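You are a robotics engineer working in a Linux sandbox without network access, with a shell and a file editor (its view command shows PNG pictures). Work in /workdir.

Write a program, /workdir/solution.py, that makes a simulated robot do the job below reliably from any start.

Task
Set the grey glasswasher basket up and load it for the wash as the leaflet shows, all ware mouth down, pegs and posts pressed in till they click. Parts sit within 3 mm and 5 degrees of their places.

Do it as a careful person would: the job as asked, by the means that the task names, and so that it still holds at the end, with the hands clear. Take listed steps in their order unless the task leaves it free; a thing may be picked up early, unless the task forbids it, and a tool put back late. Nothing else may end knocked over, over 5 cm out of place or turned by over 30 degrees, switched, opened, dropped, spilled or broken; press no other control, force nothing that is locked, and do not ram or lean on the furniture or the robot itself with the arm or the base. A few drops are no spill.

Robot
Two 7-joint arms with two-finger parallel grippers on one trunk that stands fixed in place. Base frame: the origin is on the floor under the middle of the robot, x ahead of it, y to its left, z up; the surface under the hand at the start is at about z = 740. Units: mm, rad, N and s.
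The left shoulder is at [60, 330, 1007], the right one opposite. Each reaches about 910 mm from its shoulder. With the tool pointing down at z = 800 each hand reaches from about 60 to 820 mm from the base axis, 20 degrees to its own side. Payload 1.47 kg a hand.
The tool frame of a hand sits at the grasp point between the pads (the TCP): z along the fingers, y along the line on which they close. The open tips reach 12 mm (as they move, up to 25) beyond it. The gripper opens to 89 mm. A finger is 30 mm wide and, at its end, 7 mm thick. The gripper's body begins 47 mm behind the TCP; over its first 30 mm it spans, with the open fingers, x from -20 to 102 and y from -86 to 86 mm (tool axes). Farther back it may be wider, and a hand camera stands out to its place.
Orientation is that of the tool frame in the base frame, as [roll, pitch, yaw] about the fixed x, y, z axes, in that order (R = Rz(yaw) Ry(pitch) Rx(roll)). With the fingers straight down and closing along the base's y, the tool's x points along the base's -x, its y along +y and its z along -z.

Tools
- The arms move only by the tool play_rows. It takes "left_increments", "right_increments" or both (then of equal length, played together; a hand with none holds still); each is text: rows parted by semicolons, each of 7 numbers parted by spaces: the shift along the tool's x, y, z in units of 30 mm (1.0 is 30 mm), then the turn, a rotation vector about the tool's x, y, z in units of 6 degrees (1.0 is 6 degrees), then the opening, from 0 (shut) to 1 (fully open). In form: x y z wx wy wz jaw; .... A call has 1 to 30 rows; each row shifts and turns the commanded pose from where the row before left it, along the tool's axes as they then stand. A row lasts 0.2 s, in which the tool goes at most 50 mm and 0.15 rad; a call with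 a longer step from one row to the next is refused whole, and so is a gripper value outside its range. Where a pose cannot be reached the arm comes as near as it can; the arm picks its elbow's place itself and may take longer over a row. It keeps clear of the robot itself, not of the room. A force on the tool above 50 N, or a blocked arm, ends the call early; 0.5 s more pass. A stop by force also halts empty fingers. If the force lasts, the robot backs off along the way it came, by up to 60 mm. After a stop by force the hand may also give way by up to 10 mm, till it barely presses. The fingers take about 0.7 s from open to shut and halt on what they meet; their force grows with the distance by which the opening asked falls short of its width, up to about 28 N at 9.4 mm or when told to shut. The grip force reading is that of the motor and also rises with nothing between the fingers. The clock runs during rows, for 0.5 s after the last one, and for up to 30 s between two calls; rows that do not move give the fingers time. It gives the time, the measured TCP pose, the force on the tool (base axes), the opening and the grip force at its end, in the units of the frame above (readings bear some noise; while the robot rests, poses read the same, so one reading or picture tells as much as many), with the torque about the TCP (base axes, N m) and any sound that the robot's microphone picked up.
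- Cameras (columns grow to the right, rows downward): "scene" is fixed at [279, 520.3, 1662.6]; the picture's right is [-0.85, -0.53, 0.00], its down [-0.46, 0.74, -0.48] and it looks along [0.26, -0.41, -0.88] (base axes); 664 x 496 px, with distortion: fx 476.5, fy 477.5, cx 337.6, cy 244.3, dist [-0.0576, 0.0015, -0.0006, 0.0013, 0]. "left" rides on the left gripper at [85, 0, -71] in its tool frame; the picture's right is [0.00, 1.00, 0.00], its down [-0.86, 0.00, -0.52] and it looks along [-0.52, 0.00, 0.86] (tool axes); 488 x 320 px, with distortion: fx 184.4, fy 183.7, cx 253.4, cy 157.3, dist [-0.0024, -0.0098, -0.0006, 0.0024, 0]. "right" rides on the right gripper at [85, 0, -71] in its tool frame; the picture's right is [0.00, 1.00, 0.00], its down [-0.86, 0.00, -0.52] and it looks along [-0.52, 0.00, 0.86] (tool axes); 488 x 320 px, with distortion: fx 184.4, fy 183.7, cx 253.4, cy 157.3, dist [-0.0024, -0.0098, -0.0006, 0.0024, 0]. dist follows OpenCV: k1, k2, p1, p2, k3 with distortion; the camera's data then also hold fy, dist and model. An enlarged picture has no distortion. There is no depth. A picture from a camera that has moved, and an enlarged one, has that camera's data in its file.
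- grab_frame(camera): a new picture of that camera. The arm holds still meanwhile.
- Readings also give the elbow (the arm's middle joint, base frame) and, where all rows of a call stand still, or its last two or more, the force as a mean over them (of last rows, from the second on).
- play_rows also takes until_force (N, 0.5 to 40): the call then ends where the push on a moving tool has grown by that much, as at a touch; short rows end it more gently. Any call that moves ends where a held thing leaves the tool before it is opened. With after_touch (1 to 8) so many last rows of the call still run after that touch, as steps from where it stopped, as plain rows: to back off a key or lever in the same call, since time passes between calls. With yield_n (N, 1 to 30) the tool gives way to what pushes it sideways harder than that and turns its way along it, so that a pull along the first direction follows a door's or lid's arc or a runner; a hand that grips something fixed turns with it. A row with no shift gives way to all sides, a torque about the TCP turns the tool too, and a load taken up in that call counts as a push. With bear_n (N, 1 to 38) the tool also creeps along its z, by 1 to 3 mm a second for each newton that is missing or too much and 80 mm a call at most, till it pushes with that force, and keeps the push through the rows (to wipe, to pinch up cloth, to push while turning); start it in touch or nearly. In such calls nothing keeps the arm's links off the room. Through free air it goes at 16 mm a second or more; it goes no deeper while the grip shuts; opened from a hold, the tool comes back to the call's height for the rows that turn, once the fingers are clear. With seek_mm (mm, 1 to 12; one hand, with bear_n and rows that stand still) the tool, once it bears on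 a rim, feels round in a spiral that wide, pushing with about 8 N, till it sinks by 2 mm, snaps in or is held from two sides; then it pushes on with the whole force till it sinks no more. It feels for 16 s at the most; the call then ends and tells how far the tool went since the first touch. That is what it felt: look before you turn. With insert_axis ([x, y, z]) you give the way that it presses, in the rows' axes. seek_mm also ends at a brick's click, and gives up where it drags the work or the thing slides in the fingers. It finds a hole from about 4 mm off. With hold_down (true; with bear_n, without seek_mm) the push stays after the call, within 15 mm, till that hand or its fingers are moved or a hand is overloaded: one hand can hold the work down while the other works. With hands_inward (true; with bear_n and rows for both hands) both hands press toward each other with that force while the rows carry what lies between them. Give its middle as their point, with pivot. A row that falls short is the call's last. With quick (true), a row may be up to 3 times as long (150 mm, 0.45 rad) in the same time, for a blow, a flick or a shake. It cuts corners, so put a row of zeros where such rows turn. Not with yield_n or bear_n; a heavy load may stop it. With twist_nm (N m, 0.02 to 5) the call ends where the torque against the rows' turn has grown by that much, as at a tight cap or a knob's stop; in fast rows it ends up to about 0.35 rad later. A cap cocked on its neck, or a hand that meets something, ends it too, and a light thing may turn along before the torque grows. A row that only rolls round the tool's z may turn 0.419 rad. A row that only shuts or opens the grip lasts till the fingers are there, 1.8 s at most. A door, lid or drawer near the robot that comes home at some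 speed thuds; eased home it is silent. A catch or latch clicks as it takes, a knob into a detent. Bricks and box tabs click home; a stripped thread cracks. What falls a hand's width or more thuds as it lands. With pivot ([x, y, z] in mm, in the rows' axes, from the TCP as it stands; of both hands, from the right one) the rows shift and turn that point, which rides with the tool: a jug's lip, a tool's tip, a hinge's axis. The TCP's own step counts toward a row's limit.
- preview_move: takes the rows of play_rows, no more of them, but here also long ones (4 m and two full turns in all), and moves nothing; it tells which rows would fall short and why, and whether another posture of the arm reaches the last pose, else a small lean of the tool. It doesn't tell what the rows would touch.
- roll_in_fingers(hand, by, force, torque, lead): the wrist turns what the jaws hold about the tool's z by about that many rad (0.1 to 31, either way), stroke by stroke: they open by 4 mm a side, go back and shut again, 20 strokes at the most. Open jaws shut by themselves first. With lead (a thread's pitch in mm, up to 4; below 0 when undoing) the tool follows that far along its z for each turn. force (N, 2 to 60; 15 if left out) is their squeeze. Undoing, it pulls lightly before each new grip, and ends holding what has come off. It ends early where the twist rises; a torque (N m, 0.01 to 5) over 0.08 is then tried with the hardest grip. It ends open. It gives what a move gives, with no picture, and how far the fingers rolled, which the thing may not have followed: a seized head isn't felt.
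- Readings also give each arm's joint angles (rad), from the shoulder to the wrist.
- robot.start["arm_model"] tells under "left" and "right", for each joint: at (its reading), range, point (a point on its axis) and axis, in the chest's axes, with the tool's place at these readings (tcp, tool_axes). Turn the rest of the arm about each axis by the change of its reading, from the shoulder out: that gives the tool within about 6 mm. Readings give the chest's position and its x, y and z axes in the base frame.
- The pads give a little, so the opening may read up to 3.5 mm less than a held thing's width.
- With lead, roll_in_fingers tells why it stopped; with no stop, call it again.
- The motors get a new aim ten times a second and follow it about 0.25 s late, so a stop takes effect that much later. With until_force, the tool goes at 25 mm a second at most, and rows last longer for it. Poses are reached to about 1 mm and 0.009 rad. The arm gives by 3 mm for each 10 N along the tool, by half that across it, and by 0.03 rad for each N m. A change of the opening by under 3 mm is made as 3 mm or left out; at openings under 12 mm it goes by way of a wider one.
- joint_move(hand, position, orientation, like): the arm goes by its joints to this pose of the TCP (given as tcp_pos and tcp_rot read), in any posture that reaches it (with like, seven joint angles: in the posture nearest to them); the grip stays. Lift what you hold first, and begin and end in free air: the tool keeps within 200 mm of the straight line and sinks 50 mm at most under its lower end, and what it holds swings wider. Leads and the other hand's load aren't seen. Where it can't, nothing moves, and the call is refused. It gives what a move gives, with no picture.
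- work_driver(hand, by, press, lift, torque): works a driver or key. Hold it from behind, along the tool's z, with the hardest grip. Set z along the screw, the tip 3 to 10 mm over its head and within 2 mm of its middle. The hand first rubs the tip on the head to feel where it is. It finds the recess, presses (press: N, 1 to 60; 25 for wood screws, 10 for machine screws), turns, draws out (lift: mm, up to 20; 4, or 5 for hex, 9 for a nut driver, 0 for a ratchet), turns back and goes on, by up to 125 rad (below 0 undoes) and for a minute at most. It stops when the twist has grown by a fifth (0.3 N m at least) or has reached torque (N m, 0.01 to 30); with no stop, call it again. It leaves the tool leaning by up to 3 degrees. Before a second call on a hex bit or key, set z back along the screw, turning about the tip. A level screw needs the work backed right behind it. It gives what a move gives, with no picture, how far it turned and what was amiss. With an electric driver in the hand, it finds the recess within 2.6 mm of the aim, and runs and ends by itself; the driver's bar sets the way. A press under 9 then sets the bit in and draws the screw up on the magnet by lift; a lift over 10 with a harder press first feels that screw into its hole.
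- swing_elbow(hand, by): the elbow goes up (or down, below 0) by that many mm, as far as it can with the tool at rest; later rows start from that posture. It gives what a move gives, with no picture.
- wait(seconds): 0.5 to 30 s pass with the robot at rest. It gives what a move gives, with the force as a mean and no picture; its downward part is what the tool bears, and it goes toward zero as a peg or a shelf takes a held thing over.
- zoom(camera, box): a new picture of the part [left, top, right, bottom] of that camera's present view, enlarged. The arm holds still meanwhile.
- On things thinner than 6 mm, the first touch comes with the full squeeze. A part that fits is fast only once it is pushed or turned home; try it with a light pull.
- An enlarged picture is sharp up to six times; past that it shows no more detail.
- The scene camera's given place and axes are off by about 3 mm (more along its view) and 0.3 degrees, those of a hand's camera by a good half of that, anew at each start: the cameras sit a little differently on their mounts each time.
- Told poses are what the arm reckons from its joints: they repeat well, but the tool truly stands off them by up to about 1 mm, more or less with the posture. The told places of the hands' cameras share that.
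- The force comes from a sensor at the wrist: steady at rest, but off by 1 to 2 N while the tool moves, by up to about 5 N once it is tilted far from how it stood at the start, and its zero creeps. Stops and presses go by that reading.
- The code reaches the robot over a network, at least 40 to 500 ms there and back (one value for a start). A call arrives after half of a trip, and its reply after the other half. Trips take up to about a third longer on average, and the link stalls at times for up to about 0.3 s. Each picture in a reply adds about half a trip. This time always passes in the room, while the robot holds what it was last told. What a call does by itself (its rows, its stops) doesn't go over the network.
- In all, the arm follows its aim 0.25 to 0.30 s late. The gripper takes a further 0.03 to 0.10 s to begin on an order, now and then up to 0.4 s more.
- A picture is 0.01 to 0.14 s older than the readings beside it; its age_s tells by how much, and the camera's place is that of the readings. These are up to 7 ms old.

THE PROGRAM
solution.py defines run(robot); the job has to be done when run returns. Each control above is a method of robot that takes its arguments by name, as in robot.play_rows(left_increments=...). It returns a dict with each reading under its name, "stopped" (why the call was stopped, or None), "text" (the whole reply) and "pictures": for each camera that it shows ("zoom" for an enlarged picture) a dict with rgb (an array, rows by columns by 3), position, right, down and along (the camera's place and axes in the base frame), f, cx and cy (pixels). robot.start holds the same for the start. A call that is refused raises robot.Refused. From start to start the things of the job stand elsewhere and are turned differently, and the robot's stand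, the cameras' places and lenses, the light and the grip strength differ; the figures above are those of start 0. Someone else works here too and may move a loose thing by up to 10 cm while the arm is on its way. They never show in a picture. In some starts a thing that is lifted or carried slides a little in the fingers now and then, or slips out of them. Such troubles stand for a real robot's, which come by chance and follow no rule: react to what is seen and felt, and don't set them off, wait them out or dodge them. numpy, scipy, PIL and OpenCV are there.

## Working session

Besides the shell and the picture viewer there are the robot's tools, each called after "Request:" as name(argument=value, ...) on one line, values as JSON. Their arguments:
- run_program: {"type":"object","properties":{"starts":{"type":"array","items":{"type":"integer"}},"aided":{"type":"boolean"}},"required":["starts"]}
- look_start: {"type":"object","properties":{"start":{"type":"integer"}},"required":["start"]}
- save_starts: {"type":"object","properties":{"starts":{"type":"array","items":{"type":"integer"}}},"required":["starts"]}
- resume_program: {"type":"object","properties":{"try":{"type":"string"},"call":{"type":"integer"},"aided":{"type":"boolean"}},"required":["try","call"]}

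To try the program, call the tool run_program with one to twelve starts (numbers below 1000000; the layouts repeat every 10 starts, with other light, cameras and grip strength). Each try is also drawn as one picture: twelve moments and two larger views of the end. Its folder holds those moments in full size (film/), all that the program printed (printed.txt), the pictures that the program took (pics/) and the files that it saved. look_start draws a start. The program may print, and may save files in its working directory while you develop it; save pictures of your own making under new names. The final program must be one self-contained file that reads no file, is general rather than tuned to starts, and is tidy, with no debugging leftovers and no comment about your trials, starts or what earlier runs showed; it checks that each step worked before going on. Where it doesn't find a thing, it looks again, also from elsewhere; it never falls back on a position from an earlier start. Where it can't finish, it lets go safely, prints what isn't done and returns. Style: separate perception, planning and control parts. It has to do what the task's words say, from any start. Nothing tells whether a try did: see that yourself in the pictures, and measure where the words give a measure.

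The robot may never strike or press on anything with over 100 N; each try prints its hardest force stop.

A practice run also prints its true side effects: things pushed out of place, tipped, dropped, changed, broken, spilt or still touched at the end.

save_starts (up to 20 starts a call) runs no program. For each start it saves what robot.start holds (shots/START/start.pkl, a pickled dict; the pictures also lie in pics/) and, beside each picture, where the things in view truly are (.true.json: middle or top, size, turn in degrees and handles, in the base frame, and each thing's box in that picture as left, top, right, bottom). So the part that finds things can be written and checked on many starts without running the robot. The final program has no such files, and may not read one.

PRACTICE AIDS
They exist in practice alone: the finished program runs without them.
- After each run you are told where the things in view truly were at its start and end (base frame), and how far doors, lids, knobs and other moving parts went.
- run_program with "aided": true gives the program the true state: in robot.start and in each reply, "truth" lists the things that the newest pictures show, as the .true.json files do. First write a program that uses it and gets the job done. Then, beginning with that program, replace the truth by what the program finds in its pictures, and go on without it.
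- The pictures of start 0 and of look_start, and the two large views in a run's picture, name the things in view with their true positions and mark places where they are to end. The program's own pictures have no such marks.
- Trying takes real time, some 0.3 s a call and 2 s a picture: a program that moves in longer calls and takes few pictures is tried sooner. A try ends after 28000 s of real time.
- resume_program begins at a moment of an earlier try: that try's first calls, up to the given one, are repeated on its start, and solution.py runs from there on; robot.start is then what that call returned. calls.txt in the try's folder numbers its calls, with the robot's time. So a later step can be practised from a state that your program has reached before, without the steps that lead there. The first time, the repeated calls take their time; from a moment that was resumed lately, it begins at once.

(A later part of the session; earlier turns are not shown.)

View /workdir/runs/019_start40/film.png

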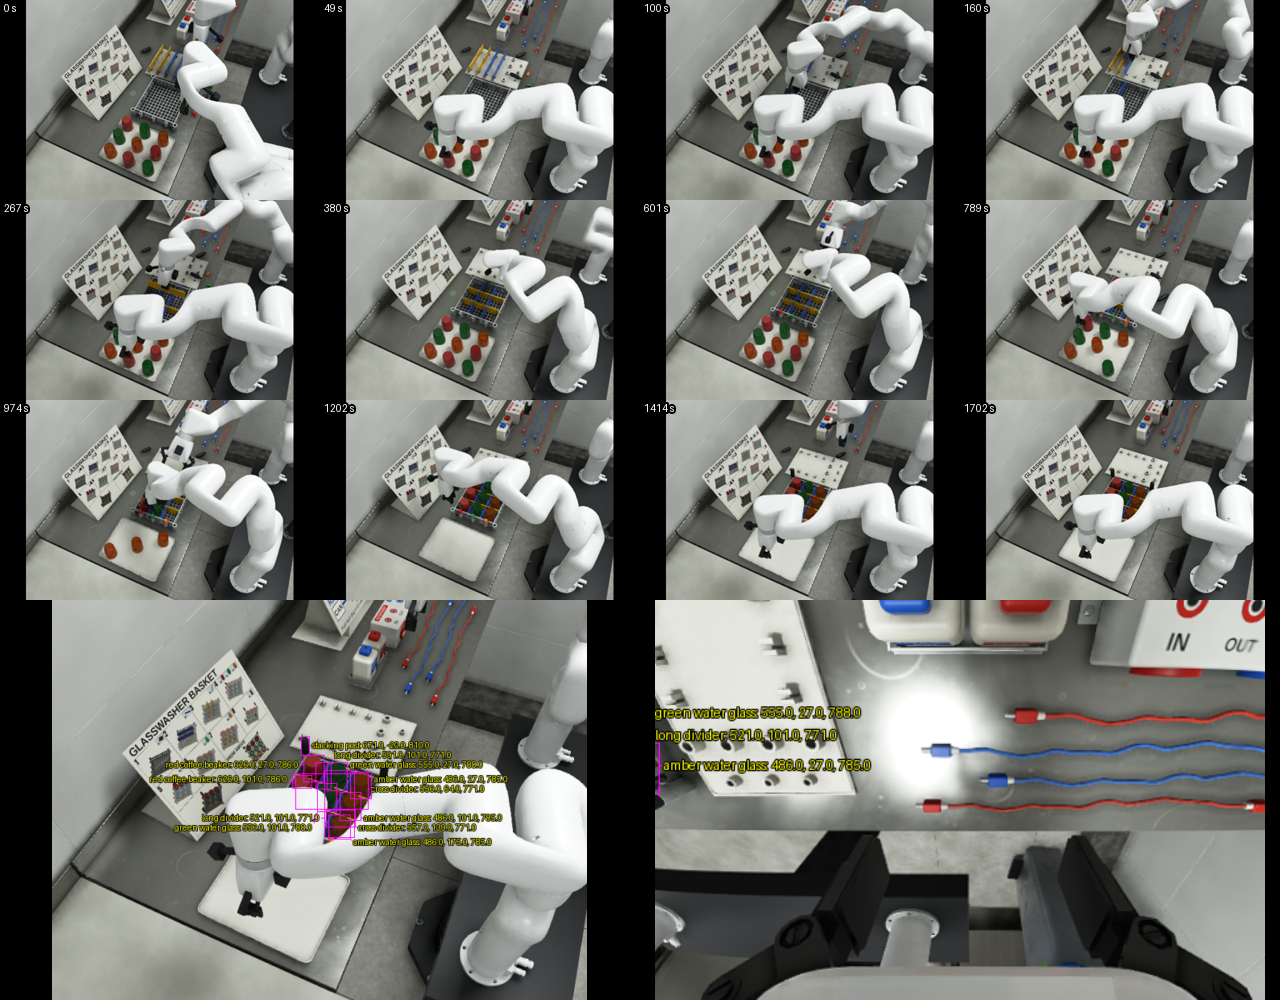

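```bash
cd /workdir; ls runs/019_start40 runs/019_start40/film | tr '\n' ' '; for r in runs/019_start4?; do echo "== $r clicks $(grep ERR $r/log.txt | tail -1 | sed 's/.*clicks//') mend $(grep -c '> mend' $r/log.txt) press_home $(grep -c '> press_home' $r/log.txt) lay $(grep -c '> lay_down' $r/log.txt) handover $(grep -c '> hand_over' $r/log.txt) survey $(grep -c '> survey' $r/log.txt) noroute $(grep -c 'NONE' $r/log.txt) maxware $(grep ERR $r/log.txt | grep 'glass\|beaker' | tail -9 | sed 's/.*\] \([0-9.]*\)mm.*/\1/' | sort -n | tail -1)"; done; grep -h "^\[.*~" runs/019_start4?/log.txt | sed 's/^[^~]*~//; s/[0-9.]\+/N/g' | cut -c1-150 | sort | uniq -c | sort -rn | head
```

```text
runs/019_start40: calls.txt film film.png log.txt pics printed.txt rec.pkl solution.py start.pkl states.pkl v  runs/019_start40/film: 00_0s.png 01_49s.png 02_100s.png 03_160s.png 04_267s.png 05_380s.png 06_601s.png 07_789s.png 08_974s.png 09_1202s.png 10_1414s.png 11_1702s.png == runs/019_start40 clicks  7  mend 1 press_home 0 lay 0 handover 7 survey 5 noroute 0 maxware 2.7
== runs/019_start41 clicks  7  mend 0 press_home 0 lay 2 handover 7 survey 2 noroute 0 maxware 1.4
== runs/019_start42 clicks  7  mend 1 press_home 0 lay 2 handover 7 survey 3 noroute 0 maxware 2.2
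== runs/019_start43 clicks  7  mend 1 press_home 0 lay 3 handover 7 survey 6 noroute 0 maxware 2.9
== runs/019_start44 clicks  7  mend 0 press_home 0 lay 2 handover 7 survey 11 noroute 0 maxware 1.4
== runs/019_start45 clicks  7  mend 0 press_home 0 lay 0 handover 7 survey 5 noroute 0 maxware 2.0
== runs/019_start46 clicks  7  mend 3 press_home 0 lay 1 handover 7 survey 4 noroute 2 maxware 5.2
== runs/019_start47 clicks  7  mend 4 press_home 0 lay 2 handover 7 survey 2 noroute 0 maxware 6.9
== runs/019_start48 clicks  6  mend 0 press_home 0 lay 1 handover 6 survey 29 noroute 0 maxware 1.3
== runs/019_start49 clicks  7  mend 1 press_home 0 lay 2 handover 6 survey 17 noroute 0 maxware 4.6
     69  play_rows heard: snap
     52  play_rows stopped in row N (left hand): the force on the tool changed by as much as was asked; the commanded pose now lies on the row's line, as far 
     48  play_rows stopped in row N (right hand): the force on the tool changed by as much as was asked; the commanded pose now lies on the row's line, as far
      2  play_rows left hand out of reach, approached as far as the arm can: row N (row N: joint N at its end (N is at the shoulder); short by N mm and N rad)
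      1  preview_move left hand would fall short: row N, N, N, N, N, N, N, N, N, N, N (row N: joint N at its end (N is at the shoulder); short by N mm and N r
      1  preview_move left hand would fall short: row N, N, N, N, N, N, N (row N: joint N at its end (N is at the shoulder); short by N mm and N rad; another 
```

```bash
cd /workdir; grep -n "post" runs/019_start48/log.txt | grep -v "find_round.*\[\]" | grep "inspect\|laid_flat\|plan_pick\|lies\|> lay\|> pick\|> seat\|plan_lay" | sed 's/  */ /g' | cut -c1-175 | head -50; grep "find_leaflet\|holder_under" runs/019_start48/log.txt | cut -c1-200
```

```text
330:[ 744 #376] plan_pick r222 far left post -> [5.69 <G p[-19.5 -16.4 7.1] z[0.66 0.56 0.5 ] w22.0/28.0 c1.54>] (13s)
331:[ 744 #376] plan_pick r223 far left post -> [8.93 <G p[-23.9 -8.7 31.1] z[0.81 0.3 0.5 ] w22.0/35.0 c1.19>] (5s)
332:[ 744 #376] plan_pick r224 far left post -> [8.00 <G p[ 6.8 18.8 44.2] z[-0.33 -0.91 -0.26] w22.0/35.0 c0.00>] (29s)
333:[ 744 #376] plan_pick r225 far left post -> [8.27 <G p[ 8.4 23. 30.1] z[-0.33 -0.91 0.26] w22.0/35.0 c0.50>] (5s)
334:[ 744 #376] plan_pick r226 far left post -> [2.16 <G p[ 3.3 18.7 15.5] z[-0.17 -0.98 0. ] w22.0/35.0 c0.15>] (12s)
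335:[ 744 #376] plan_pick r227 far left post -> [6.76 <G p[ 3.3 18.7 15.5] z[-0.17 -0.98 0. ] w22.0/35.0 c0.00>] (21s)
544:[ 1332 #674] > inspect <post [ 403. -109.2 750.7] ax[0.92 0.32 0.21] yaw-70.1 s0.95>
553:[ 1347 #680] laid_flat r370 [v194 v195] -> <post [ 400.7 -110.3 750. ] ax[0.93 0.32 0.2 ] yaw-69.3 s0.87> 
554:[ 1347 #680] plan_pick r371 far left post -> [1.99 <G p[-14.1 -16.8 4.7] z[ 0.62 0.74 -0.26] w22.0/35.0 c0.16>] (8s)
555:[ 1347 #680] plan_pick r372 far left post -> [6.61 <G p[-12.8 -15.3 36.2] z[ 0.62 0.74 -0.26] w22.0/35.0 c0.00>] (34s)
556:[ 1347 #680] > pick <post [ 400.8 -110.3 750.1] ax[0.93 0.32 0.2 ] yaw-63.3 s0.88> [v194 v195] <G p[-14.1 -16.8 4.7] z[ 0.62 0.74 -0.26] w22.0/35.0 c0.16> right
570:[ 1414 #706] > seat left far left post <T [721.8 277.9 842.5] z[-0.09 -0.18 -0.98] x[ 0.41 0.89 -0.2 ]>
593:[ 1454 #733] > inspect <post [ 510.1 -303.6 750.8] ax[ 0.84 0.55 -0. ] yaw-56.9 s0.87>
597:[ 1466 #738] laid_flat r395 [v209 v210] -> <post [ 509.3 -303.4 750.9] ax[0.84 0.54 0. ] yaw-57.3 s0.93> 
598:[ 1466 #738] plan_pick r396 far right post -> [1.84 <G p[ -0. -19. -0.5] z[0. 1. 0.] w22.0/35.0 c0.16>] (7s)
599:[ 1466 #738] plan_pick r397 far right post -> [4.09 <G p[ 1.6 -17.2 21. ] z[0.5 0.87 0. ] w70.0/82.0 c0.80>] (12s)
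600:[ 1466 #738] > pick <post [ 509.3 -303.4 750.9] ax[0.84 0.54 0. ] yaw-57.3 s0.93> [v209 v210] <G p[ -0. -19. -0.5] z[0. 1. 0.] w22.0/35.0 c0.16> right
614:[ 1524 #763] > seat left far right post <T [714. 31.3 841.8] z[ 0.2 -0.05 -0.98] x[ 0.95 -0.24 0.21]>
636:[ 1558 #789] > inspect <post [747.8 4.2 750.8] ax[ 0.93 0.37 -0.01] yaw-70.4 s0.84>
641:[ 1567 #794] laid_flat r421 [v224 v225] -> <post [747.4 4.5 751. ] ax[ 0.93 0.37 -0. ] yaw-68.5 s0.88> 
642:[ 1567 #794] plan_pick r422 near left post -> [inf None] (5s)
643:[ 1567 #794] plan_pick r423 near left post -> [inf None] (6s)
644:[ 1567 #794] plan_pick r424 near left post -> [inf None] (7s)
645:[ 1567 #794] plan_pick r425 near left post -> [inf None] (7s)
646:[ 1567 #794] plan_pick r426 near left post -> [inf None] (5s)
647:[ 1567 #794] plan_pick r427 near left post -> [inf None] (6s)
648:near left post: the post lies where it can't be taken
649:[ 1567 #794] > inspect <post [441.1 30.1 750.4] ax[-0.48 -0.88 0.01] yaw-28.9 s0.81>
653:[ 1595 #798] laid_flat r431 [v226 v227] -> <post [441.7 31.3 751.6] ax[-0.48 -0.88 -0. ] yaw-29.0 s0.85> 
654:[ 1595 #798] plan_pick r432 near left post -> [1.88 <G p[ 0. 19. 7.5] z[-0. -1. 0.] w22.0/35.0 c0.15>] (9s)
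655:[ 1595 #798] plan_pick r433 near left post -> [2.21 <G p[ 3.8 21.6 12.7] z[-0.17 -0.95 -0.26] w22.0/35.0 c0.15>] (27s)
656:[ 1595 #798] > pick <post [441.7 31.3 752.4] ax[-0.48 -0.88 -0. ] yaw-28.8 s0.91> [v226 v227] <G p[ 0. 19. 7.5] z[-0. -1. 0.] w22.0/35.0 c0.15> right
670:[ 1668 #825] > seat left near left post <T [488.6 270.3 843. ] z[-0. 0. -1.] x[ 1. -0. -0.]>
691:[ 1704 #851] > inspect <post [ 643.8 -159.6 754.9] ax[ 0.02 1. -0.06] yaw-0.8 s0.75>
695:[ 1714 #856] laid_flat r456 [v241 v242] -> <post [ 637.2 -157. 759. ] ax[0.09 1. 0. ] yaw-5.3 s0.00> 
696:[ 1714 #856] > inspect <post [746.9 4.2 751. ] ax[0.93 0.37 0.02] yaw-66.9 s0.93>
702:[ 1729 #862] laid_flat r462 [v243 v244] -> <post [747.4 4.5 751. ] ax[ 0.93 0.37 -0. ] yaw-68.4 s0.90> 
703:[ 1729 #862] plan_pick r463 near right post -> [inf None] (3s)
704:[ 1729 #862] plan_pick r464 near right post -> [inf None] (2s)
705:[ 1729 #862] plan_pick r465 near right post -> [inf None] (4s)
706:[ 1729 #862] plan_pick r466 near right post -> [inf None] (3s)
707:[ 1729 #862] plan_pick r467 near right post -> [inf None] (3s)
708:[ 1729 #862] plan_pick r468 near right post -> [inf None] (3s)
709:near right post: the post lies where it can't be taken
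721:[ 1821 #899] > inspect <post [693.3 278.4 788. ] ax[ 0.1 -0.08 -0.99] yaw-4.1 s0.49>
726:[ 1857 #903] laid_flat r481 [v261 v262] -> <post [695.5 270.6 745.3] ax[-0.07 0.16 0.98] yaw3.0 s0.52> 
727:[ 1857 #903] > inspect <post [905.2 331.4 778.9] ax[-0.47 -0.78 0.42] yaw-27.6 s0.47>
731:[ 1866 #907] laid_flat r485 [v263 v264] -> <post [905.2 331.4 778.9] ax[-0.47 -0.78 0.42] yaw-27.6 s0.00> 
732:[ 1866 #907] > inspect <post [754.8 389.6 757.8] ax[ 0.12 -0.99 -0.11] yaw5.5 s0.42>
736:[ 1873 #911] laid_flat r489 [v265 v266] -> <post [756.4 396.8 750.3] ax[ 0.04 -0.97 0.26] yaw6.6 s0.34> 
[   58 #39]   find_leaflet r25 [v13 v15 v17 v19 v21 v22] [ 734.53 1004.53] [-299.74  500.26] -> [.]  
[   58 #39]   holder_under r29 [v13 v15 v17 v19 v21 v22] -> <holder [ 585.6 -133.1  746.9] ax[ 0. -0.  1.] yaw-0.2 s0.51>  
```

```bash
cd /workdir; wc -l src/*.py; cat src/70_job.py
```

```text
   195 src/10_geometry.py
   211 src/20_things.py
   574 src/30_perception.py
   129 src/40_kinematics.py
   561 src/50_planning.py
   240 src/60_control.py
   491 src/65_skills.py
   148 src/70_job.py
  2549 total
# =============================================================================
# The job
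# =============================================================================

class Job:
    """Fills the leaflet's places one by one, and sets right what goes wrong on the way."""

    def __init__(self, robot):
        self.rig, self.scene = Rig(robot), Scene()
        self.scout = Scout(self.rig, self.scene)
        self.handler = Handler(self.rig, self.scene, self.scout)

    @property
    def carrier(self):
        return next((arm for arm in self.rig.arms if arm.held), None)

    def persist(self, what, step, done=None, tries=24):
        """Repeat a step till it is done, or else till it goes through; tells whether that came about."""
        trouble = None
        for _ in range(tries):
            try:
                if trouble:
                    self.recover(trouble)
                trouble = None
                if done and done():
                    return True
                step()
                if not done:
                    return True
            except Trouble as raised:
                print(f"{what}: {raised}")
                trouble = raised
        return bool(done and done())

    def recover(self, trouble):
        self.part_arms(all_the_way=isinstance(trouble, Blocked))
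        if isinstance(trouble, Astray) and trouble.thing.kind is BASKET:
            if not self.scout.check_basket():
                self.scout.find_basket()
        elif isinstance(trouble, Astray):
            place = self.scene.place_under(trouble.thing) if isinstance(trouble, Slipped) else None
            if place:
                place.thing = Thing(place.kind, place.pose)
            else:
                self.scout.look_round(trouble.thing)

    def part_arms(self, all_the_way=True):
        """Get the arms to their rests, whichever is free to go first; or else only one of them."""
        arms = sorted(self.rig.arms, key=lambda arm: (bool(arm.held), -arm.pose[2, 3]))
        for attempt, arm in enumerate(arms * 3):
            if not all_the_way and any(arm.parked for arm in arms):
                return
            try:
                self.scout.park(arm)
            except Blocked:
                if attempt:
                    away = unit((arm.pose - self.rig.other(arm).pose)[:3, 3] * (1, 1, 0))
                    arm.feel(40 * away + 40 * Z, 8, 5)

    def get_ready(self):
        for arm in self.rig.arms:
            arm.change_posture(arm.rest)
        self.scout.find_basket()
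        self.scout.survey(WARE)
        self.scout.survey(DIVIDERS + PEGS + [POST])

    def advance(self, place):
        """Take the next step that brings a thing to this place."""
        arm = self.carrier
        if arm is None:
            return self.handler.mend(place) if place.thing else self.fetch(place)
        if arm.held.kind is place.kind and not place.thing:
            _, tool = plan_place(arm.chain, self.scene, place, arm.grasp)
            if tool is not None:
                return self.handler.seat(arm, place, tool)
            plan = plan_handover(arm.chain, self.rig.other(arm).chain, self.scene, place, arm.grasp)
            if plan is not None:
                return self.handler.hand_over(arm, *plan)
        return self.handler.lay_down(arm)

    def fetch(self, place):
        """Pick up a thing for the place, or else a neighbour that bars the way to it."""
        scene = self.scene
        thing, views = self.scout.locate(place.kind)
        grasp, arm = self.handler.best_pick(scene, thing, place)
        if grasp is not None:
            return self.handler.pick(thing, views, grasp, arm)
        scene.misses.append(thing.middle)
        for other in sorted(scene.loose, key=lambda other: np.linalg.norm(other.middle - thing.middle))[1:3]:
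            if other.kind.stem and self.handler.best_pick(scene.variant([other]), thing, place)[0] is not None:
                return self.shift(other)
        raise Trouble(f"the {thing.kind.name} lies where it can't be taken")

    def shift(self, hint):
        """Move a peg or post to a free spot."""
        place = self.scene.next_place(hint.kind)
        thing = None
        if place and not self.carrier:
            thing, views = self.scout.inspect(hint)
        if thing:
            grasp, arm = self.handler.best_pick(self.scene, thing, place)
            if grasp is None:
                raise Trouble(f"the {thing.kind.name} lies where it can't be taken")
            self.handler.pick(thing, views, grasp, arm)
        if self.carrier:
            self.handler.lay_down(self.carrier)

    def hemmed_in_posts(self):
        """The posts that could not be reached once the ware stands in the basket."""
        scene, loaded = self.scene, self.scene.variant(loaded=True)
        return [thing for thing in scene.loose
                if thing.kind is POST and proven(thing) and clearance(thing.middle, [scene.inside]) < 110
                and self.handler.best_pick(loaded, thing, loaded.next_place(POST))[0] is None]

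    def review(self):
        """Measure all the ware once more, since later steps may have shifted it."""
        views = self.handler.registered(self.scout.basket_views())
        for place in self.scene.places:
            if place.kind in WARE:
                self.handler.measure(place, views)

    def work(self):
        """Go through the places in their order; tells whether all of them got done."""
        first_ware = next(place for place in self.scene.places if place.kind in WARE)
        for place in self.scene.places:
            if place is first_ware and not place.thing:
                for post in self.hemmed_in_posts():
                    self.persist("making room", lambda: self.shift(post), tries=3)
            if not self.persist(place.name, lambda: self.advance(place), lambda: place.done):
                return False
        return True

    def finish(self):
        self.persist("letting go", lambda: self.handler.lay_down(self.carrier), lambda: not self.carrier, 5)
        self.persist("parking", self.part_arms, lambda: all(arm.parked for arm in self.rig.arms), 3)
        for place in self.scene.places:
            if not place.done:
                print(f"not done: the {place.name}")

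    def run(self):
        if self.persist("looking over the table", self.get_ready, tries=3) and self.work():
            self.persist("last look", self.review, tries=3)
            self.work()
        self.finish()


def run(robot):
    Job(robot).run()
```

```bash
cd /workdir; cat src/50_planning.py
```

```text
# =============================================================================
# Planning: the scene, grasps, views and routes
# =============================================================================

@dataclass(eq=False)
class Place:
    """Where the leaflet wants a thing."""
    name: str
    kind: Kind
    pose: np.ndarray        # in the basket's frame
    entry: float            # how far over its seat the thing is free of the basket
    thing: Thing = None     # what has been put there, in the basket's frame
    clicked: bool = False
    tries: int = 0

    @property
    def error(self):
        """By what distance and angle the thing is off."""
        target = Thing(self.kind, nearest_twin(Thing(self.kind, self.pose), self.thing.pose))
        return float(np.linalg.norm(target.middle - self.thing.middle)), pose_gap(target.pose, self.thing.pose)[1]

    @property
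    def done(self):
        if self.clicked or self.thing is None or self.thing.score < GLIMPSED:
            return self.clicked
        distance, angle = self.error
        if self.kind.stem:
            return distance < 1.5 and self.tries > 1
        return distance < min(2.0 + 0.3 * self.tries, 2.9) and angle < 4 * DEG


def leaflet_places():
    """The places in the order of the leaflet's steps."""
    places = [Place(f"{name} long divider", LONG_DIVIDER, make_pose((x, 0, 4), turn(Z * np.pi / 2)), 42)
              for name, x in (("far", 35), ("near", -35))]
    places += [Place(f"{name} cross divider", CROSS_DIVIDER, make_pose((0, y, 4)), 46)
               for name, y in (("left", 37), ("right", -37))]
    places += [Place(kind.name, kind, make_pose((x, y, 0)), 12) for kind, (x, y) in zip(PEGS, PEG_SOCKETS)]
    places += [Place(f"{name} {kind.name}", kind, make_pose((x, y, -BASKET_DEPTH)), 46)
               for kind, x in zip(WARE, (70, 0, -70)) for name, y in (("right", -74), ("middle", 0), ("left", 74))]
    places += [Place(f"{name} post", POST, make_pose((x, y, 0)), 14)
               for name, (x, y) in zip(("far left", "far right", "near left", "near right"), POST_SOCKETS)]
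    return places


class Scene:
    """What is known of the table and the things on it."""

    def __init__(self):
        self.basket = None
        self.holder = None
        self.fixtures = []      # solids of the leaflet and other bystanders
        self.loose = []
        self.places = leaflet_places()
        self.vacated = []       # things as they stood before they were picked up
        self.misses = []        # spots where a look or a grasp came to nothing
        self.failed_tools = []  # tool poses at which a step went wrong

    @property
    def table(self):
        return self.basket.pose[2, 3] - BASKET_HEIGHT if self.basket else TABLE_GUESS

    @property
    def placed(self):
        return [place.thing.at(self.basket.pose) for place in self.places if place.thing]

    @property
    def inside(self):
        """The space in and over the basket."""
        return Solid.box((-114, 114), (-120, 120), (-BASKET_HEIGHT, 60)).at(self.basket.pose)

    @property
    def skyline(self):
        """The height of the basket with its load."""
        return max(solid.top for solid in solids_of([self.basket] + self.placed))

    def floor_under(self, point):
        on_holder = self.holder and self.holder.solids[0].distance(np.array([*point[:2], self.table + 3])) < 0
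        return self.table + HOLDER_HEIGHT * bool(on_holder)

    def admits(self, thing):
        """Whether a round thing could truly be there, and not in the table, the basket or its load."""
        radii = spine(thing.kind)[1]
        gaps = clearance(core(thing), solids_of([self.basket] + self.placed)) - radii
        return gaps.min() > -5.5 and (core(thing)[:, 2] - radii).min() > self.table - 8

    def seat(self, place):
        return self.basket.pose @ place.pose

    def missing(self, kind):
        return sum(place.kind is kind and not place.thing for place in self.places)

    def next_place(self, kind):
        return next((place for place in self.places if place.kind is kind and not place.thing), None)

    def place_under(self, thing):
        """The empty place into which the thing may have fallen."""
        place = self.next_place(thing.kind)
        return place if place and np.linalg.norm((self.seat(place) - thing.pose)[:2, 3]) < 12 else None

    def forget(self, things):
        self.loose = [thing for thing in self.loose if thing not in things]

    def promise(self, thing):
        """How well worth while it is to go for this thing."""
        return thing.score - 0.3 * sum(np.linalg.norm(spot - thing.middle) < 25 for spot in self.misses)

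    def risk(self, tool):
        """The extra cost of a tool pose that is like those at which a step went wrong."""
        near = [other for other in self.failed_tools if np.linalg.norm((other - tool)[:3, 3]) < 8]
        return 2 * sum(pose_gap(other, tool)[1] < 0.4 for other in near)

    def variant(self, without=(), loaded=False):
        """The scene as it would be without some loose things, or with all the ware in the basket."""
        scene = copy.copy(self)
        scene.forget(without)
        scene.places = [replace(place, thing=Thing(place.kind, place.pose)) if loaded and place.kind in WARE else place
                        for place in self.places]
        return scene

    def span(self, xs, ys):
        """Ranges of x and y, given relative to the basket."""
        return np.add(xs, self.basket.pose[0, 3]), np.add(ys, self.basket.pose[1, 3])

    def solids(self, without=None):
        """Everything that a hand may run into, or that may hide something."""
        if self.basket is None:
            return []
        things = [self.basket] + [self.holder] * (self.holder is not None)
        things += [thing for thing in self.loose if thing.score > SURE]
        things += [place.thing.at(self.basket.pose) for place in self.places if place.thing and place is not without]
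        top = Solid.box((0, 1500), (-1500, 1500), (self.table - 60, self.table - FLOOR_GIVE))
        return [top] + self.fixtures + [solid for thing in things if thing is not without for solid in thing.solids]


def cheapest(options, extra_cost):
    """The least total cost among (cost, option) pairs, and its option; extra costs are never negative."""
    best = (np.inf, None)
    for cost, option in sorted(options, key=lambda pair: pair[0]):
        if cost >= best[0]:
            break
        cost += extra_cost(option)
        if cost < best[0]:
            best = (cost, option)
    return best


def shortfall(value, wanted, least):
    """No cost at the wanted value, a cost of one at the least that will do, and no way below it."""
    return np.inf if value < least else max(0.0, (wanted - value) / (wanted - least))


# --- Room for the hand -------------------------------------------------------

@lru_cache(maxsize=None)
def finger_points(opening):
    return np.vstack([solid.skin(4.5) for solid in finger_solids(opening)])


@lru_cache(maxsize=None)
def body_points(opening):
    return np.vstack([solid.skin(16) for solid in body_solids(opening) + [CAMERA_SOLID]])


def least_gap(points, solids, enough):
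    """The least distance of the points from the solids, as far as it is less than enough."""
    middle, radius = bounding_ball(points)
    for solid in near_line(solids, middle, middle, radius + enough):
        enough = min(enough, solid.distance(points).min())
    return enough


def room(tool, opening, solids, enough=20.0):
    """The gap that the hand leaves; its body counts as somewhat thicker than it is."""
    opening = round(opening)
    gap = least_gap(carry(tool, finger_points(opening)), solids, enough)
    return gap if gap < 0 else least_gap(carry(tool, body_points(opening)), solids, gap + 5) - 5


def link_room(chain, joints, solids, enough):
    """The gap that the arm leaves between its shoulder and its wrist."""
    return least_gap(chain.link_points(joints), solids, enough + Chain.LINK_RADIUS) - Chain.LINK_RADIUS


def backed(tool, distance):
    return shifted(tool, -distance * tool[:3, 2])


def reach_cost(chain, tool, other_arm=()):
    """What it costs the arm to hold the tool so, beside the solids of the other arm."""
    cost = 0.6 * shortfall(chain.slack(tool), 15, 0)
    joints = chain.posture(tool) if np.isfinite(cost) else None
    if joints is None:
        return np.inf
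    if other_arm:
        cost += shortfall(link_room(chain, joints, other_arm, 45), 45, 12)
    return cost + 0.04 * joints[6] ** 2 + 0.05 * joints[4] ** 2 + max(0.0, 0.6 - joints[5])


def lean_cost(tool):
    """Prefers a hand that points down and closes level."""
    return 1.5 * np.arccos(np.clip(-tool[2, 2], -1, 1)) ** 2 + 6 * tool[2, 1] ** 2


# --- Grasps ------------------------------------------------------------------

@dataclass(eq=False)
class Grasp:
    tool: np.ndarray        # the tool's pose in the thing's frame
    width: float
    cost: float
    play: float = 12.0      # by how much the jaws open wider

    @property
    def opening(self):
        return min(self.width + self.play, FULL_OPENING)

    def spun(self, angle):
        return Grasp(make_pose(axes=turn(Z * angle)) @ self.tool, self.width, self.cost, self.play)


def top_grasps(kind):
    """Grasps from above, as fit for putting the thing in its place."""
    if kind.profile is None:
        half = kind.solids[0].half[0]
        return [Grasp(make_pose((along, 0, -depth), turn(X * lean * DEG) @ pointing_down(0, pitch * DEG))
                      @ make_pose((0, 0, -tip_reach(3))), 3.0,
                      (along / 70) ** 2 + (pitch / 30) ** 2 + abs(lean) / 2 + (20 - depth) / 20, 16.0)
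                for along in np.linspace(20 - half, half - 20, 7) for pitch in (0, -12, 12, -24, 24)
                for lean, depth in ((0, 20), (-3, 15), (3, 15), (-6, 12), (6, 12), (-10, 10), (10, 10))]
    grasps = []
    for cover, cost in {22: ((17, 0), (13, 0.4)), 56: ((28, 0), (20, 0.4))}.get(kind.height, ((24, 0), (17, 0.5))):
        width = 2 * kind.radius_at(kind.height - cover)
        for pitch in np.array([0, -12, 12, -24, 24, -36, 36]) * DEG:
            tool = make_pose(Z * (kind.height - cover), pointing_down(0, pitch))
            tool = tool @ make_pose((-8 * np.sin(pitch), 0, -tip_reach(width)))
            grasps += [Grasp(tool, width, cost + 2 * pitch ** 2 + extra, play) for play, extra in ((12, 0), (7, 0.5))]
    return grasps


def side_grasps(kind):
    """Grasps across a round thing that lies on its side, near its foot where that may be."""
    grasps = []
    for pitch, sense in itertools.product(np.arange(-60, 61, 15) * DEG, (1, -1)):
        axes = np.column_stack([sense * Z, sense * Y, -X]) @ turn(Y * pitch)
        for on_stem in ([False, True] if kind.stem and abs(pitch) < 20 * DEG else [False]):
            width = 2 * (kind.stem[1] if on_stem else kind.radius)
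            pad = lattice(np.linspace(-14.5, 14.5, 30), [0], tip_reach(width) - np.arange(37)) @ axes.T
            for depth in {3.5, kind.radius * 0.55, min(kind.radius - 3, 14)}:
                offset = -depth - pad[:, 0].min()
                touching = pad[np.abs(pad[:, 0] + offset) < 0.8, 2]
                foot = -kind.stem[0] + 1.5 if on_stem else 0
                if on_stem:
                    shifts = [-3.5 - pad[np.abs(pad[:, 0] + offset) < kind.radius, 2].max()]
                else:
                    shifts = np.r_[7, np.arange(14, kind.height + 15, 8)] - touching.max()
                for shift in shifts:
                    ends = np.clip([touching.min() + shift, touching.max() + shift], foot, kind.height - 4)
                    cost = 0.8 * shortfall(np.ptp(ends), min(kind.height / 3, 16), 5.5) + max(0, 6 - depth) / 5
                    cost += (0.02 * max(0, abs(ends.mean() - 0.4 * kind.height) - 12)) ** 2 + 0.15 * (sense < 0)
                    if np.isfinite(cost):
                        grasps += [Grasp(make_pose((offset, 0, shift), axes), width, cost + extra, play)
                                   for play, extra in ((13, 0), (6, 0.5))]
    return grasps


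def end_grasps(kind):
    """Grasps of a peg or post by its two ends, which leave the hand free to lean."""
    if not kind.stem:
        return []
    width = kind.height + kind.stem[0]
    return [Grasp(make_pose(Z * (kind.height - width / 2), np.column_stack([-sense * Y, sense * Z, -X]))
                  @ make_pose((aside, 0, 4.5 - tip_reach(width))), width, 0.8 + extra, play)
            for aside in (0, -10, 10) for sense in (1, -1) for play, extra in ((12, 0), (6, 0.5))]


def spins(kind, step=15):
    """The turns about its own z that leave a thing looking the same."""
    return np.arange(0, 360, 180 if kind.profile is None else step) * DEG


def nearest_twin(thing, pose):
    """Of the poses in which the thing looks the same, the one that is turned most like the given pose."""
    twins = [thing.pose @ make_pose(axes=turn(Z * spin)) for spin in spins(thing.kind)]
    twin = max(twins, key=lambda twin: np.trace(twin[:3, :3].T @ pose[:3, :3]))
    return twin if thing.kind.profile is None else twin @ make_pose(axes=turn(Z * swing_and_roll(twin, pose)[1]))


def grasp_cost(chain, tool, grasp, solids, way_in):
    """What it costs to bring the open hand in along the given way, and to close it."""
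    gap = least_gap(carry(tool, finger_points(round(grasp.opening))), solids, 4)
    for pose, opening in [(tool, grasp.width)] + [(shifted(tool, share * way_in), grasp.opening)
                                                  for share in (0, 0.2, 0.5, 1)]:
        if gap < 0.8:
            return np.inf
        gap = room(pose, opening, solids, gap)
    if gap < 0.8 or chain.slack(shifted(tool, way_in)) < -8:
        return np.inf
    return 1.5 * shortfall(gap, 4, 0.8) + reach_cost(chain, tool)


def plan_place(chain, scene, place, grasp):
    """The cost and the tool pose for seating a thing that is held so."""
    seat, solids = scene.seat(place), scene.solids(place)
    tools = [seat @ grasp.spun(spin).tool for spin in spins(place.kind)]
    options = [(0.6 * shortfall(chain.slack(tool), 15, 0) + 0.1 * (1 - tool[0, 0]), tool) for tool in tools]
    return cheapest([(cost, tool) for cost, tool in options if tool[2, 2] < -0.6],
                    lambda tool: scene.risk(tool) + grasp_cost(chain, tool, grasp, solids, Z * (place.entry + 10)))


def placing_grasps(chain, scene, place):
    """The grasps from above with which this arm can seat the thing, with that cost added."""
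    grasps = []
    for grasp in sorted(top_grasps(place.kind), key=lambda grasp: grasp.cost):
        if place.kind.profile is not None and grasps and grasp.cost > min(other.cost for other in grasps) + 0.9:
            break
        grasp.cost += plan_place(chain, scene, place, grasp)[0]
        if np.isfinite(grasp.cost):
            grasps.append(grasp)
    return grasps


def takeovers(held, grasps, kind):
    """The (cost, grasp) pairs with which the other hand finds room beside the hand that holds a thing."""
    giver = [solid.at(held.tool) for solid in finger_solids(held.width)] + hand_solids(held.tool, held.opening)
    crosswise = yaw_of(held.tool @ make_pose(axes=turn(Z * np.pi / 2)))
    pairs = []
    for grasp in grasps:
        for spun in (grasp.spun(spin) for spin in spins(kind, 30) + crosswise):
            gap = least_gap(carry(spun.tool, finger_points(round(spun.width))), giver, 4)
            if gap > 1:
                apart = least_gap(carry(spun.tool, body_points(round(spun.opening))), giver, 30)
                pairs.append((spun.cost + shortfall(gap, 4, 1) + shortfall(apart, 30, 12), spun))
    return [(cost, grasp) for cost, grasp in pairs if np.isfinite(cost)]


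HANDOVER_COST = 1.5
DETOUR_COST = 5.0


def plan_pick(chain, other_chain, scene, thing, place):
    """The cost and the grasp for picking a thing up on its way to its place.

    A thing that stands is taken from above and goes straight there. One that
    lies is taken across and handed over. Where that can't be done, it is taken
    in any way, to be laid down at a better spot.
    """
    kind, scene = thing.kind, scene.variant([thing])
    solids = scene.solids()
    direct = placing_grasps(chain, scene, place) if thing.axis[2] > 0.7 else []
    indirect = side_grasps(kind) + end_grasps(kind) if kind.profile is not None else []
    onward = placing_grasps(other_chain, scene, place) if indirect else []
    options = []
    for grasp in direct + indirect:
        for spun in (grasp.spun(spin) for spin in spins(kind, 10)):
            tool = thing.pose @ spun.tool
            if tool[2, 2] < -0.45 and chain.slack(tool) > 0:
                cost = spun.cost + lean_cost(tool) + 0.1 * (1 - tool[0, 0]) + HANDOVER_COST * (grasp not in direct)
                options.append((cost, (spun, grasp)))
    known = {}

    def extra_cost(option):
        spun, grasp = option
        tool = thing.pose @ spun.tool
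        cost = scene.risk(tool) + grasp_cost(chain, tool, spun, solids, -APPROACH * tool[:3, 2])
        if np.isfinite(cost) and grasp not in direct:
            if grasp not in known:
                known[grasp] = min([cost for cost, _ in takeovers(grasp, onward, kind)] + [DETOUR_COST])
            cost += known[grasp]
        return cost

    cost, option = cheapest(options, extra_cost)
    return cost, option and option[0]


def plan_handover(giver, taker, scene, place, held):
    """The thing's pose for passing it between the hands, and the taker's grasp; None if there is no way."""
    pairs = sorted(takeovers(held, placing_grasps(taker, scene, place), place.kind), key=lambda pair: pair[0])[:24]
    solids = scene.solids()
    towards = np.sign(taker.shoulder[1])
    options = []
    for x, y, height in lattice((440, 520), (-120, 0, 120), (150, 210)):
        for lean, heading in lattice((30, 50, 70), (60, 90, 120, 150)) * DEG:
            axis = turn(Z * towards * heading) @ turn(Y * lean) @ Z
            level = make_pose((x, y, scene.table + height), axes_along(axis, Z))
            for spin in spins(place.kind, 30) - np.arctan2(*-held.tool[1::-1, 2]):
                pose = level @ make_pose(axes=turn(Z * spin))
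                if (pose @ held.tool)[2, 2] < -0.3:
                    cost = height / 300 + abs(y + towards * 120) / 400 + abs(heading - 100 * DEG) / 3
                    cost += 0.3 * (lean_cost(pose @ held.tool) + 1.5 * lean ** 2)
                    options += [(cost + more, (pose, grasp)) for more, grasp in pairs]
    known = {}

    def hand_cost(chain, tool, opening, other_arm=()):
        cost = shortfall(room(tool, opening, solids, 40), 40, 20)
        return cost + reach_cost(chain, tool, other_arm) if np.isfinite(cost) else cost

    def giving(pose):
        tool = pose @ held.tool
        cost = hand_cost(giver, tool, held.opening)
        return cost, giver.link_solids(giver.posture(tool)) if np.isfinite(cost) else None

    def extra_cost(option):
        pose, grasp = option
        if id(pose) not in known:
            known[id(pose)] = giving(pose)
        cost, links = known[id(pose)]
        tool = pose @ grasp.tool
        if links is None or room(backed(tool, APPROACH / 2), grasp.opening, links, 30) < 30:
            return np.inf
        cost += hand_cost(taker, tool, grasp.opening, links + hand_solids(pose @ held.tool, held.opening))
        return cost + scene.risk(tool)

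    return cheapest(options, extra_cost)[1]


def resting_poses(scene, load):
    """The (cost, pose) pairs for leaving a held thing where one like it stood, or on a free spot as it hangs."""
    kind = load.kind
    pairs = [(0.0, thing.pose @ make_pose(axes=turn(Z * spin))) for thing in scene.vacated for spin in spins(kind, 30)
             if not kind.stem and (thing.kind is kind or thing.kind in WARE and kind in WARE)]
    if kind in DIVIDERS:
        return pairs
    spots = list(carry(scene.basket.pose, lattice((-170, -140), np.arange(-90, 91, 45), [-BASKET_HEIGHT])))
    if scene.holder:
        spots += list(carry(scene.holder.pose, lattice(np.arange(25, 126, 25), (-25, 0, 25), [0])))
    level = unit(load.axis * (1, 1, 0)) if abs(load.axis[2]) < 0.7 else Z * np.sign(load.axis[2])
    axes = turn(unit(np.cross(load.axis, level)) * angle_between(load.axis, level)) @ load.pose[:3, :3]
    for spot in spots:
        solids = [solid for solid in scene.solids() if solid.top > spot[2] + 3]
        for yaw in np.arange(0, 360, 30) * DEG:
            pose = make_pose(spot, turn(Z * yaw) @ axes)
            points = carry(pose, np.vstack(kind.pieces))
            pose = shifted(pose, spot - (*points[:, :2].mean(0), points[:, 2].min()))
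            cost = shortfall(least_gap(Thing(kind, pose).skin(6), solids, 30), 30, 8)
            pairs.append((cost + (spot[2] < scene.table + 2) + 0.2 * abs(pose[1, 2]), pose))
    return pairs


def plan_lay_down(chain, scene, load, held):
    """The tool pose for laying a thing down as it is held, within easy reach."""
    solids, things = scene.solids(), solids_of(thing for thing in scene.loose if proven(thing))
    options = [(cost + 0.1 * lean_cost(pose @ held.tool), pose @ held.tool) for cost, pose in resting_poses(scene, load)
               if least_gap(Thing(load.kind, pose).skin(12), things, 2) > 1]
    return cheapest(options, lambda tool: scene.risk(tool)
                    + grasp_cost(chain, shifted(tool, 1.5 * Z), held, solids, 60 * Z))[1]


# --- Views and routes --------------------------------------------------------

SIGHT_LINE = unit([-0.42, 0, 0.9])     # in the tool frame, from the camera out over the fingertips


def plan_view(chain, tool, opening, solids, other_arm, points, distance, direction_cost, screens, barred):
    """A tool pose from which its camera sees the points, given the cost of each line of sight.

    The screens may hide the points; poses like the barred ones are left out.
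    """
    target = points.mean(0)
    sight_axes = axes_along(SIGHT_LINE)
    options = []
    for direction in -spread_directions(range(0, 76, 15), 20 * DEG):
        seen = np.ones(len(points), bool)
        for solid in screens:
            seen &= ~solid.hides(target - distance * direction, points)
        cost = direction_cost(direction) + 3 * (1 - seen.mean())
        for yaw in np.arange(0, 360, 30) * DEG:
            axes = axes_along(direction, turn(Z * yaw) @ X) @ sight_axes.T
            turning = np.linalg.norm(rotvec_of(tool[:3, :3].T @ axes))
            for farther in (1, 1.25, 1.6):
                pose = make_pose(target - farther * distance * direction - axes @ CAMERA_PLACE, axes)
                if chain.slack(pose) > 0 and pose[2, 2] < -0.1:
                    options.append((cost + 0.1 * lean_cost(pose) + 0.1 * turning + 2 * (farther - 1), pose))

    def extra_cost(pose):
        if any(way < 90 and angle < 0.7 for way, angle in (pose_gap(pose, other) for other in barred)):
            return np.inf
        cost = shortfall(room(pose, opening, solids + other_arm, 45), 45, 25)
        return cost + reach_cost(chain, pose, other_arm) if np.isfinite(cost) else cost

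    return cheapest(options, extra_cost)[1]


def side_view(load, tool):
    """The cost of each line of sight for watching a held thing: low, and across that of the hand's own camera."""
    if load.kind.profile is None:
        return lambda direction: 3 * (0.7 - min(abs(direction @ tool[:3, 1]), 0.7)) + 0.5 * (direction[2] + 0.5) ** 2
    return lambda direction: 3 * (0.65 - min(abs(direction @ tool[:3, 1]), 0.65)) ** 2 + 3 * (direction[2] + 0.4) ** 2


def within_reach(chain, tool):
    """The pose, drawn towards the shoulder if the arm would fall short of it."""
    inward = unit((chain.shoulder - tool[:3, 3]) * (1, 1, 0))
    return shifted(tool, inward * 1.1 * max(0.0, -4 - chain.slack(tool)))


class Router:
    """Finds a way for one arm, with what it holds, clear of the things and of the other arm."""

    AMPLE = np.array([15.0, 35.0, 15.0])    # hand to things, hand to the other arm, links to the other arm
    BARE = np.array([2.0, 8.0, 2.0])
    DODGES = ((0, 0), (90, 0), (0, 120), (180, 0), (0, 260), (120, 150))    # back, and to the arm's own side

    def __init__(self, chain, joints, opening, held, solids, other_arm):
        self.chain, self.joints, self.opening = chain, joints, opening
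        self.solids, self.other_arm = solids, other_arm
        self.cargo = held.skin(8) if held else finger_points(round(opening))
        self.extent = np.vstack([self.cargo, body_points(round(opening))])
        self.least_height = CARRYING_HEIGHT if held else SAFE_HEIGHT

    def gaps(self, tool, joints):
        hand = [least_gap(carry(tool, self.cargo), solids, room(tool, self.opening, solids, enough))
                for solids, enough in zip((self.solids, self.other_arm), self.AMPLE)]
        return np.array(hand + [link_room(self.chain, joints, self.other_arm, self.AMPLE[2])])

    def lifted(self, tool, height):
        return shifted(tool, Z * max(0.0, height - carry(tool, self.extent)[:, 2].min()))

    def dodged(self, tool, back, aside):
        side = np.sign(self.chain.shoulder[1])
        aside = np.clip(REST[1] - side * tool[1, 3], 0, aside)
        return shifted(tool, side * aside * Y - back * tool[:3, 2] * (1, 1, 0))

    def route(self, start, goal, extra_roll, height, dodge):
        first, last = self.dodged(start, *dodge), self.dodged(goal, *dodge)
        corners = [start, first, self.lifted(first, height), self.lifted(last, height), last, goal]
        poses = []
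        for leg, (a, b) in enumerate(zip(corners, corners[1:])):
            if leg == 2:
                poses += [self.lifted(pose, height) for pose in blend(a, b, 0.14, 38, extra_roll, eased=True)]
            elif pose_gap(a, b)[0] > 1:
                poses += blend(a, b, 0.14, 30, eased=True)
        return [within_reach(self.chain, pose) for pose in poses[:-1]] + [goal]

    def lack(self, poses, wanted):
        """By how much the way falls short of the wanted gaps; endless if it comes too near to anything."""
        lack, floor = 0.0, np.minimum(wanted, self.BARE)
        for pose, joints in zip(poses, self.chain.track(self.joints, poses)):
            gaps = self.gaps(pose, joints)
            if (gaps < floor).any():
                return np.inf
            lack = max(lack, *(wanted - gaps))
        return lack

    def plan(self, start, goal, table):
        """Tool poses, one to a row, that lead up, across and down to the goal; None if there is no way."""
        wanted = self.gaps(start, self.joints)
        wanted[:2] = np.minimum(wanted, self.gaps(goal, self.joints))[:2]
        extra_roll = self.chain.winding(self.joints, start, goal)
        distance, angle = pose_gap(start, goal)
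        heights = [-np.inf] if distance + 60 * (angle + abs(extra_roll)) < 130 else []
        heights += [table + self.least_height + 35 * k for k in range(5)]
        best = (np.inf, None)
        for dodge, height in itertools.product(self.DODGES, heights):
            poses = self.route(start, goal, extra_roll, height, dodge)
            best = min(best, (self.lack(poses, wanted - (2, 2, 4)), poses), key=lambda pair: pair[0])
            if best[0] == 0:
                break
        return best[1]
```

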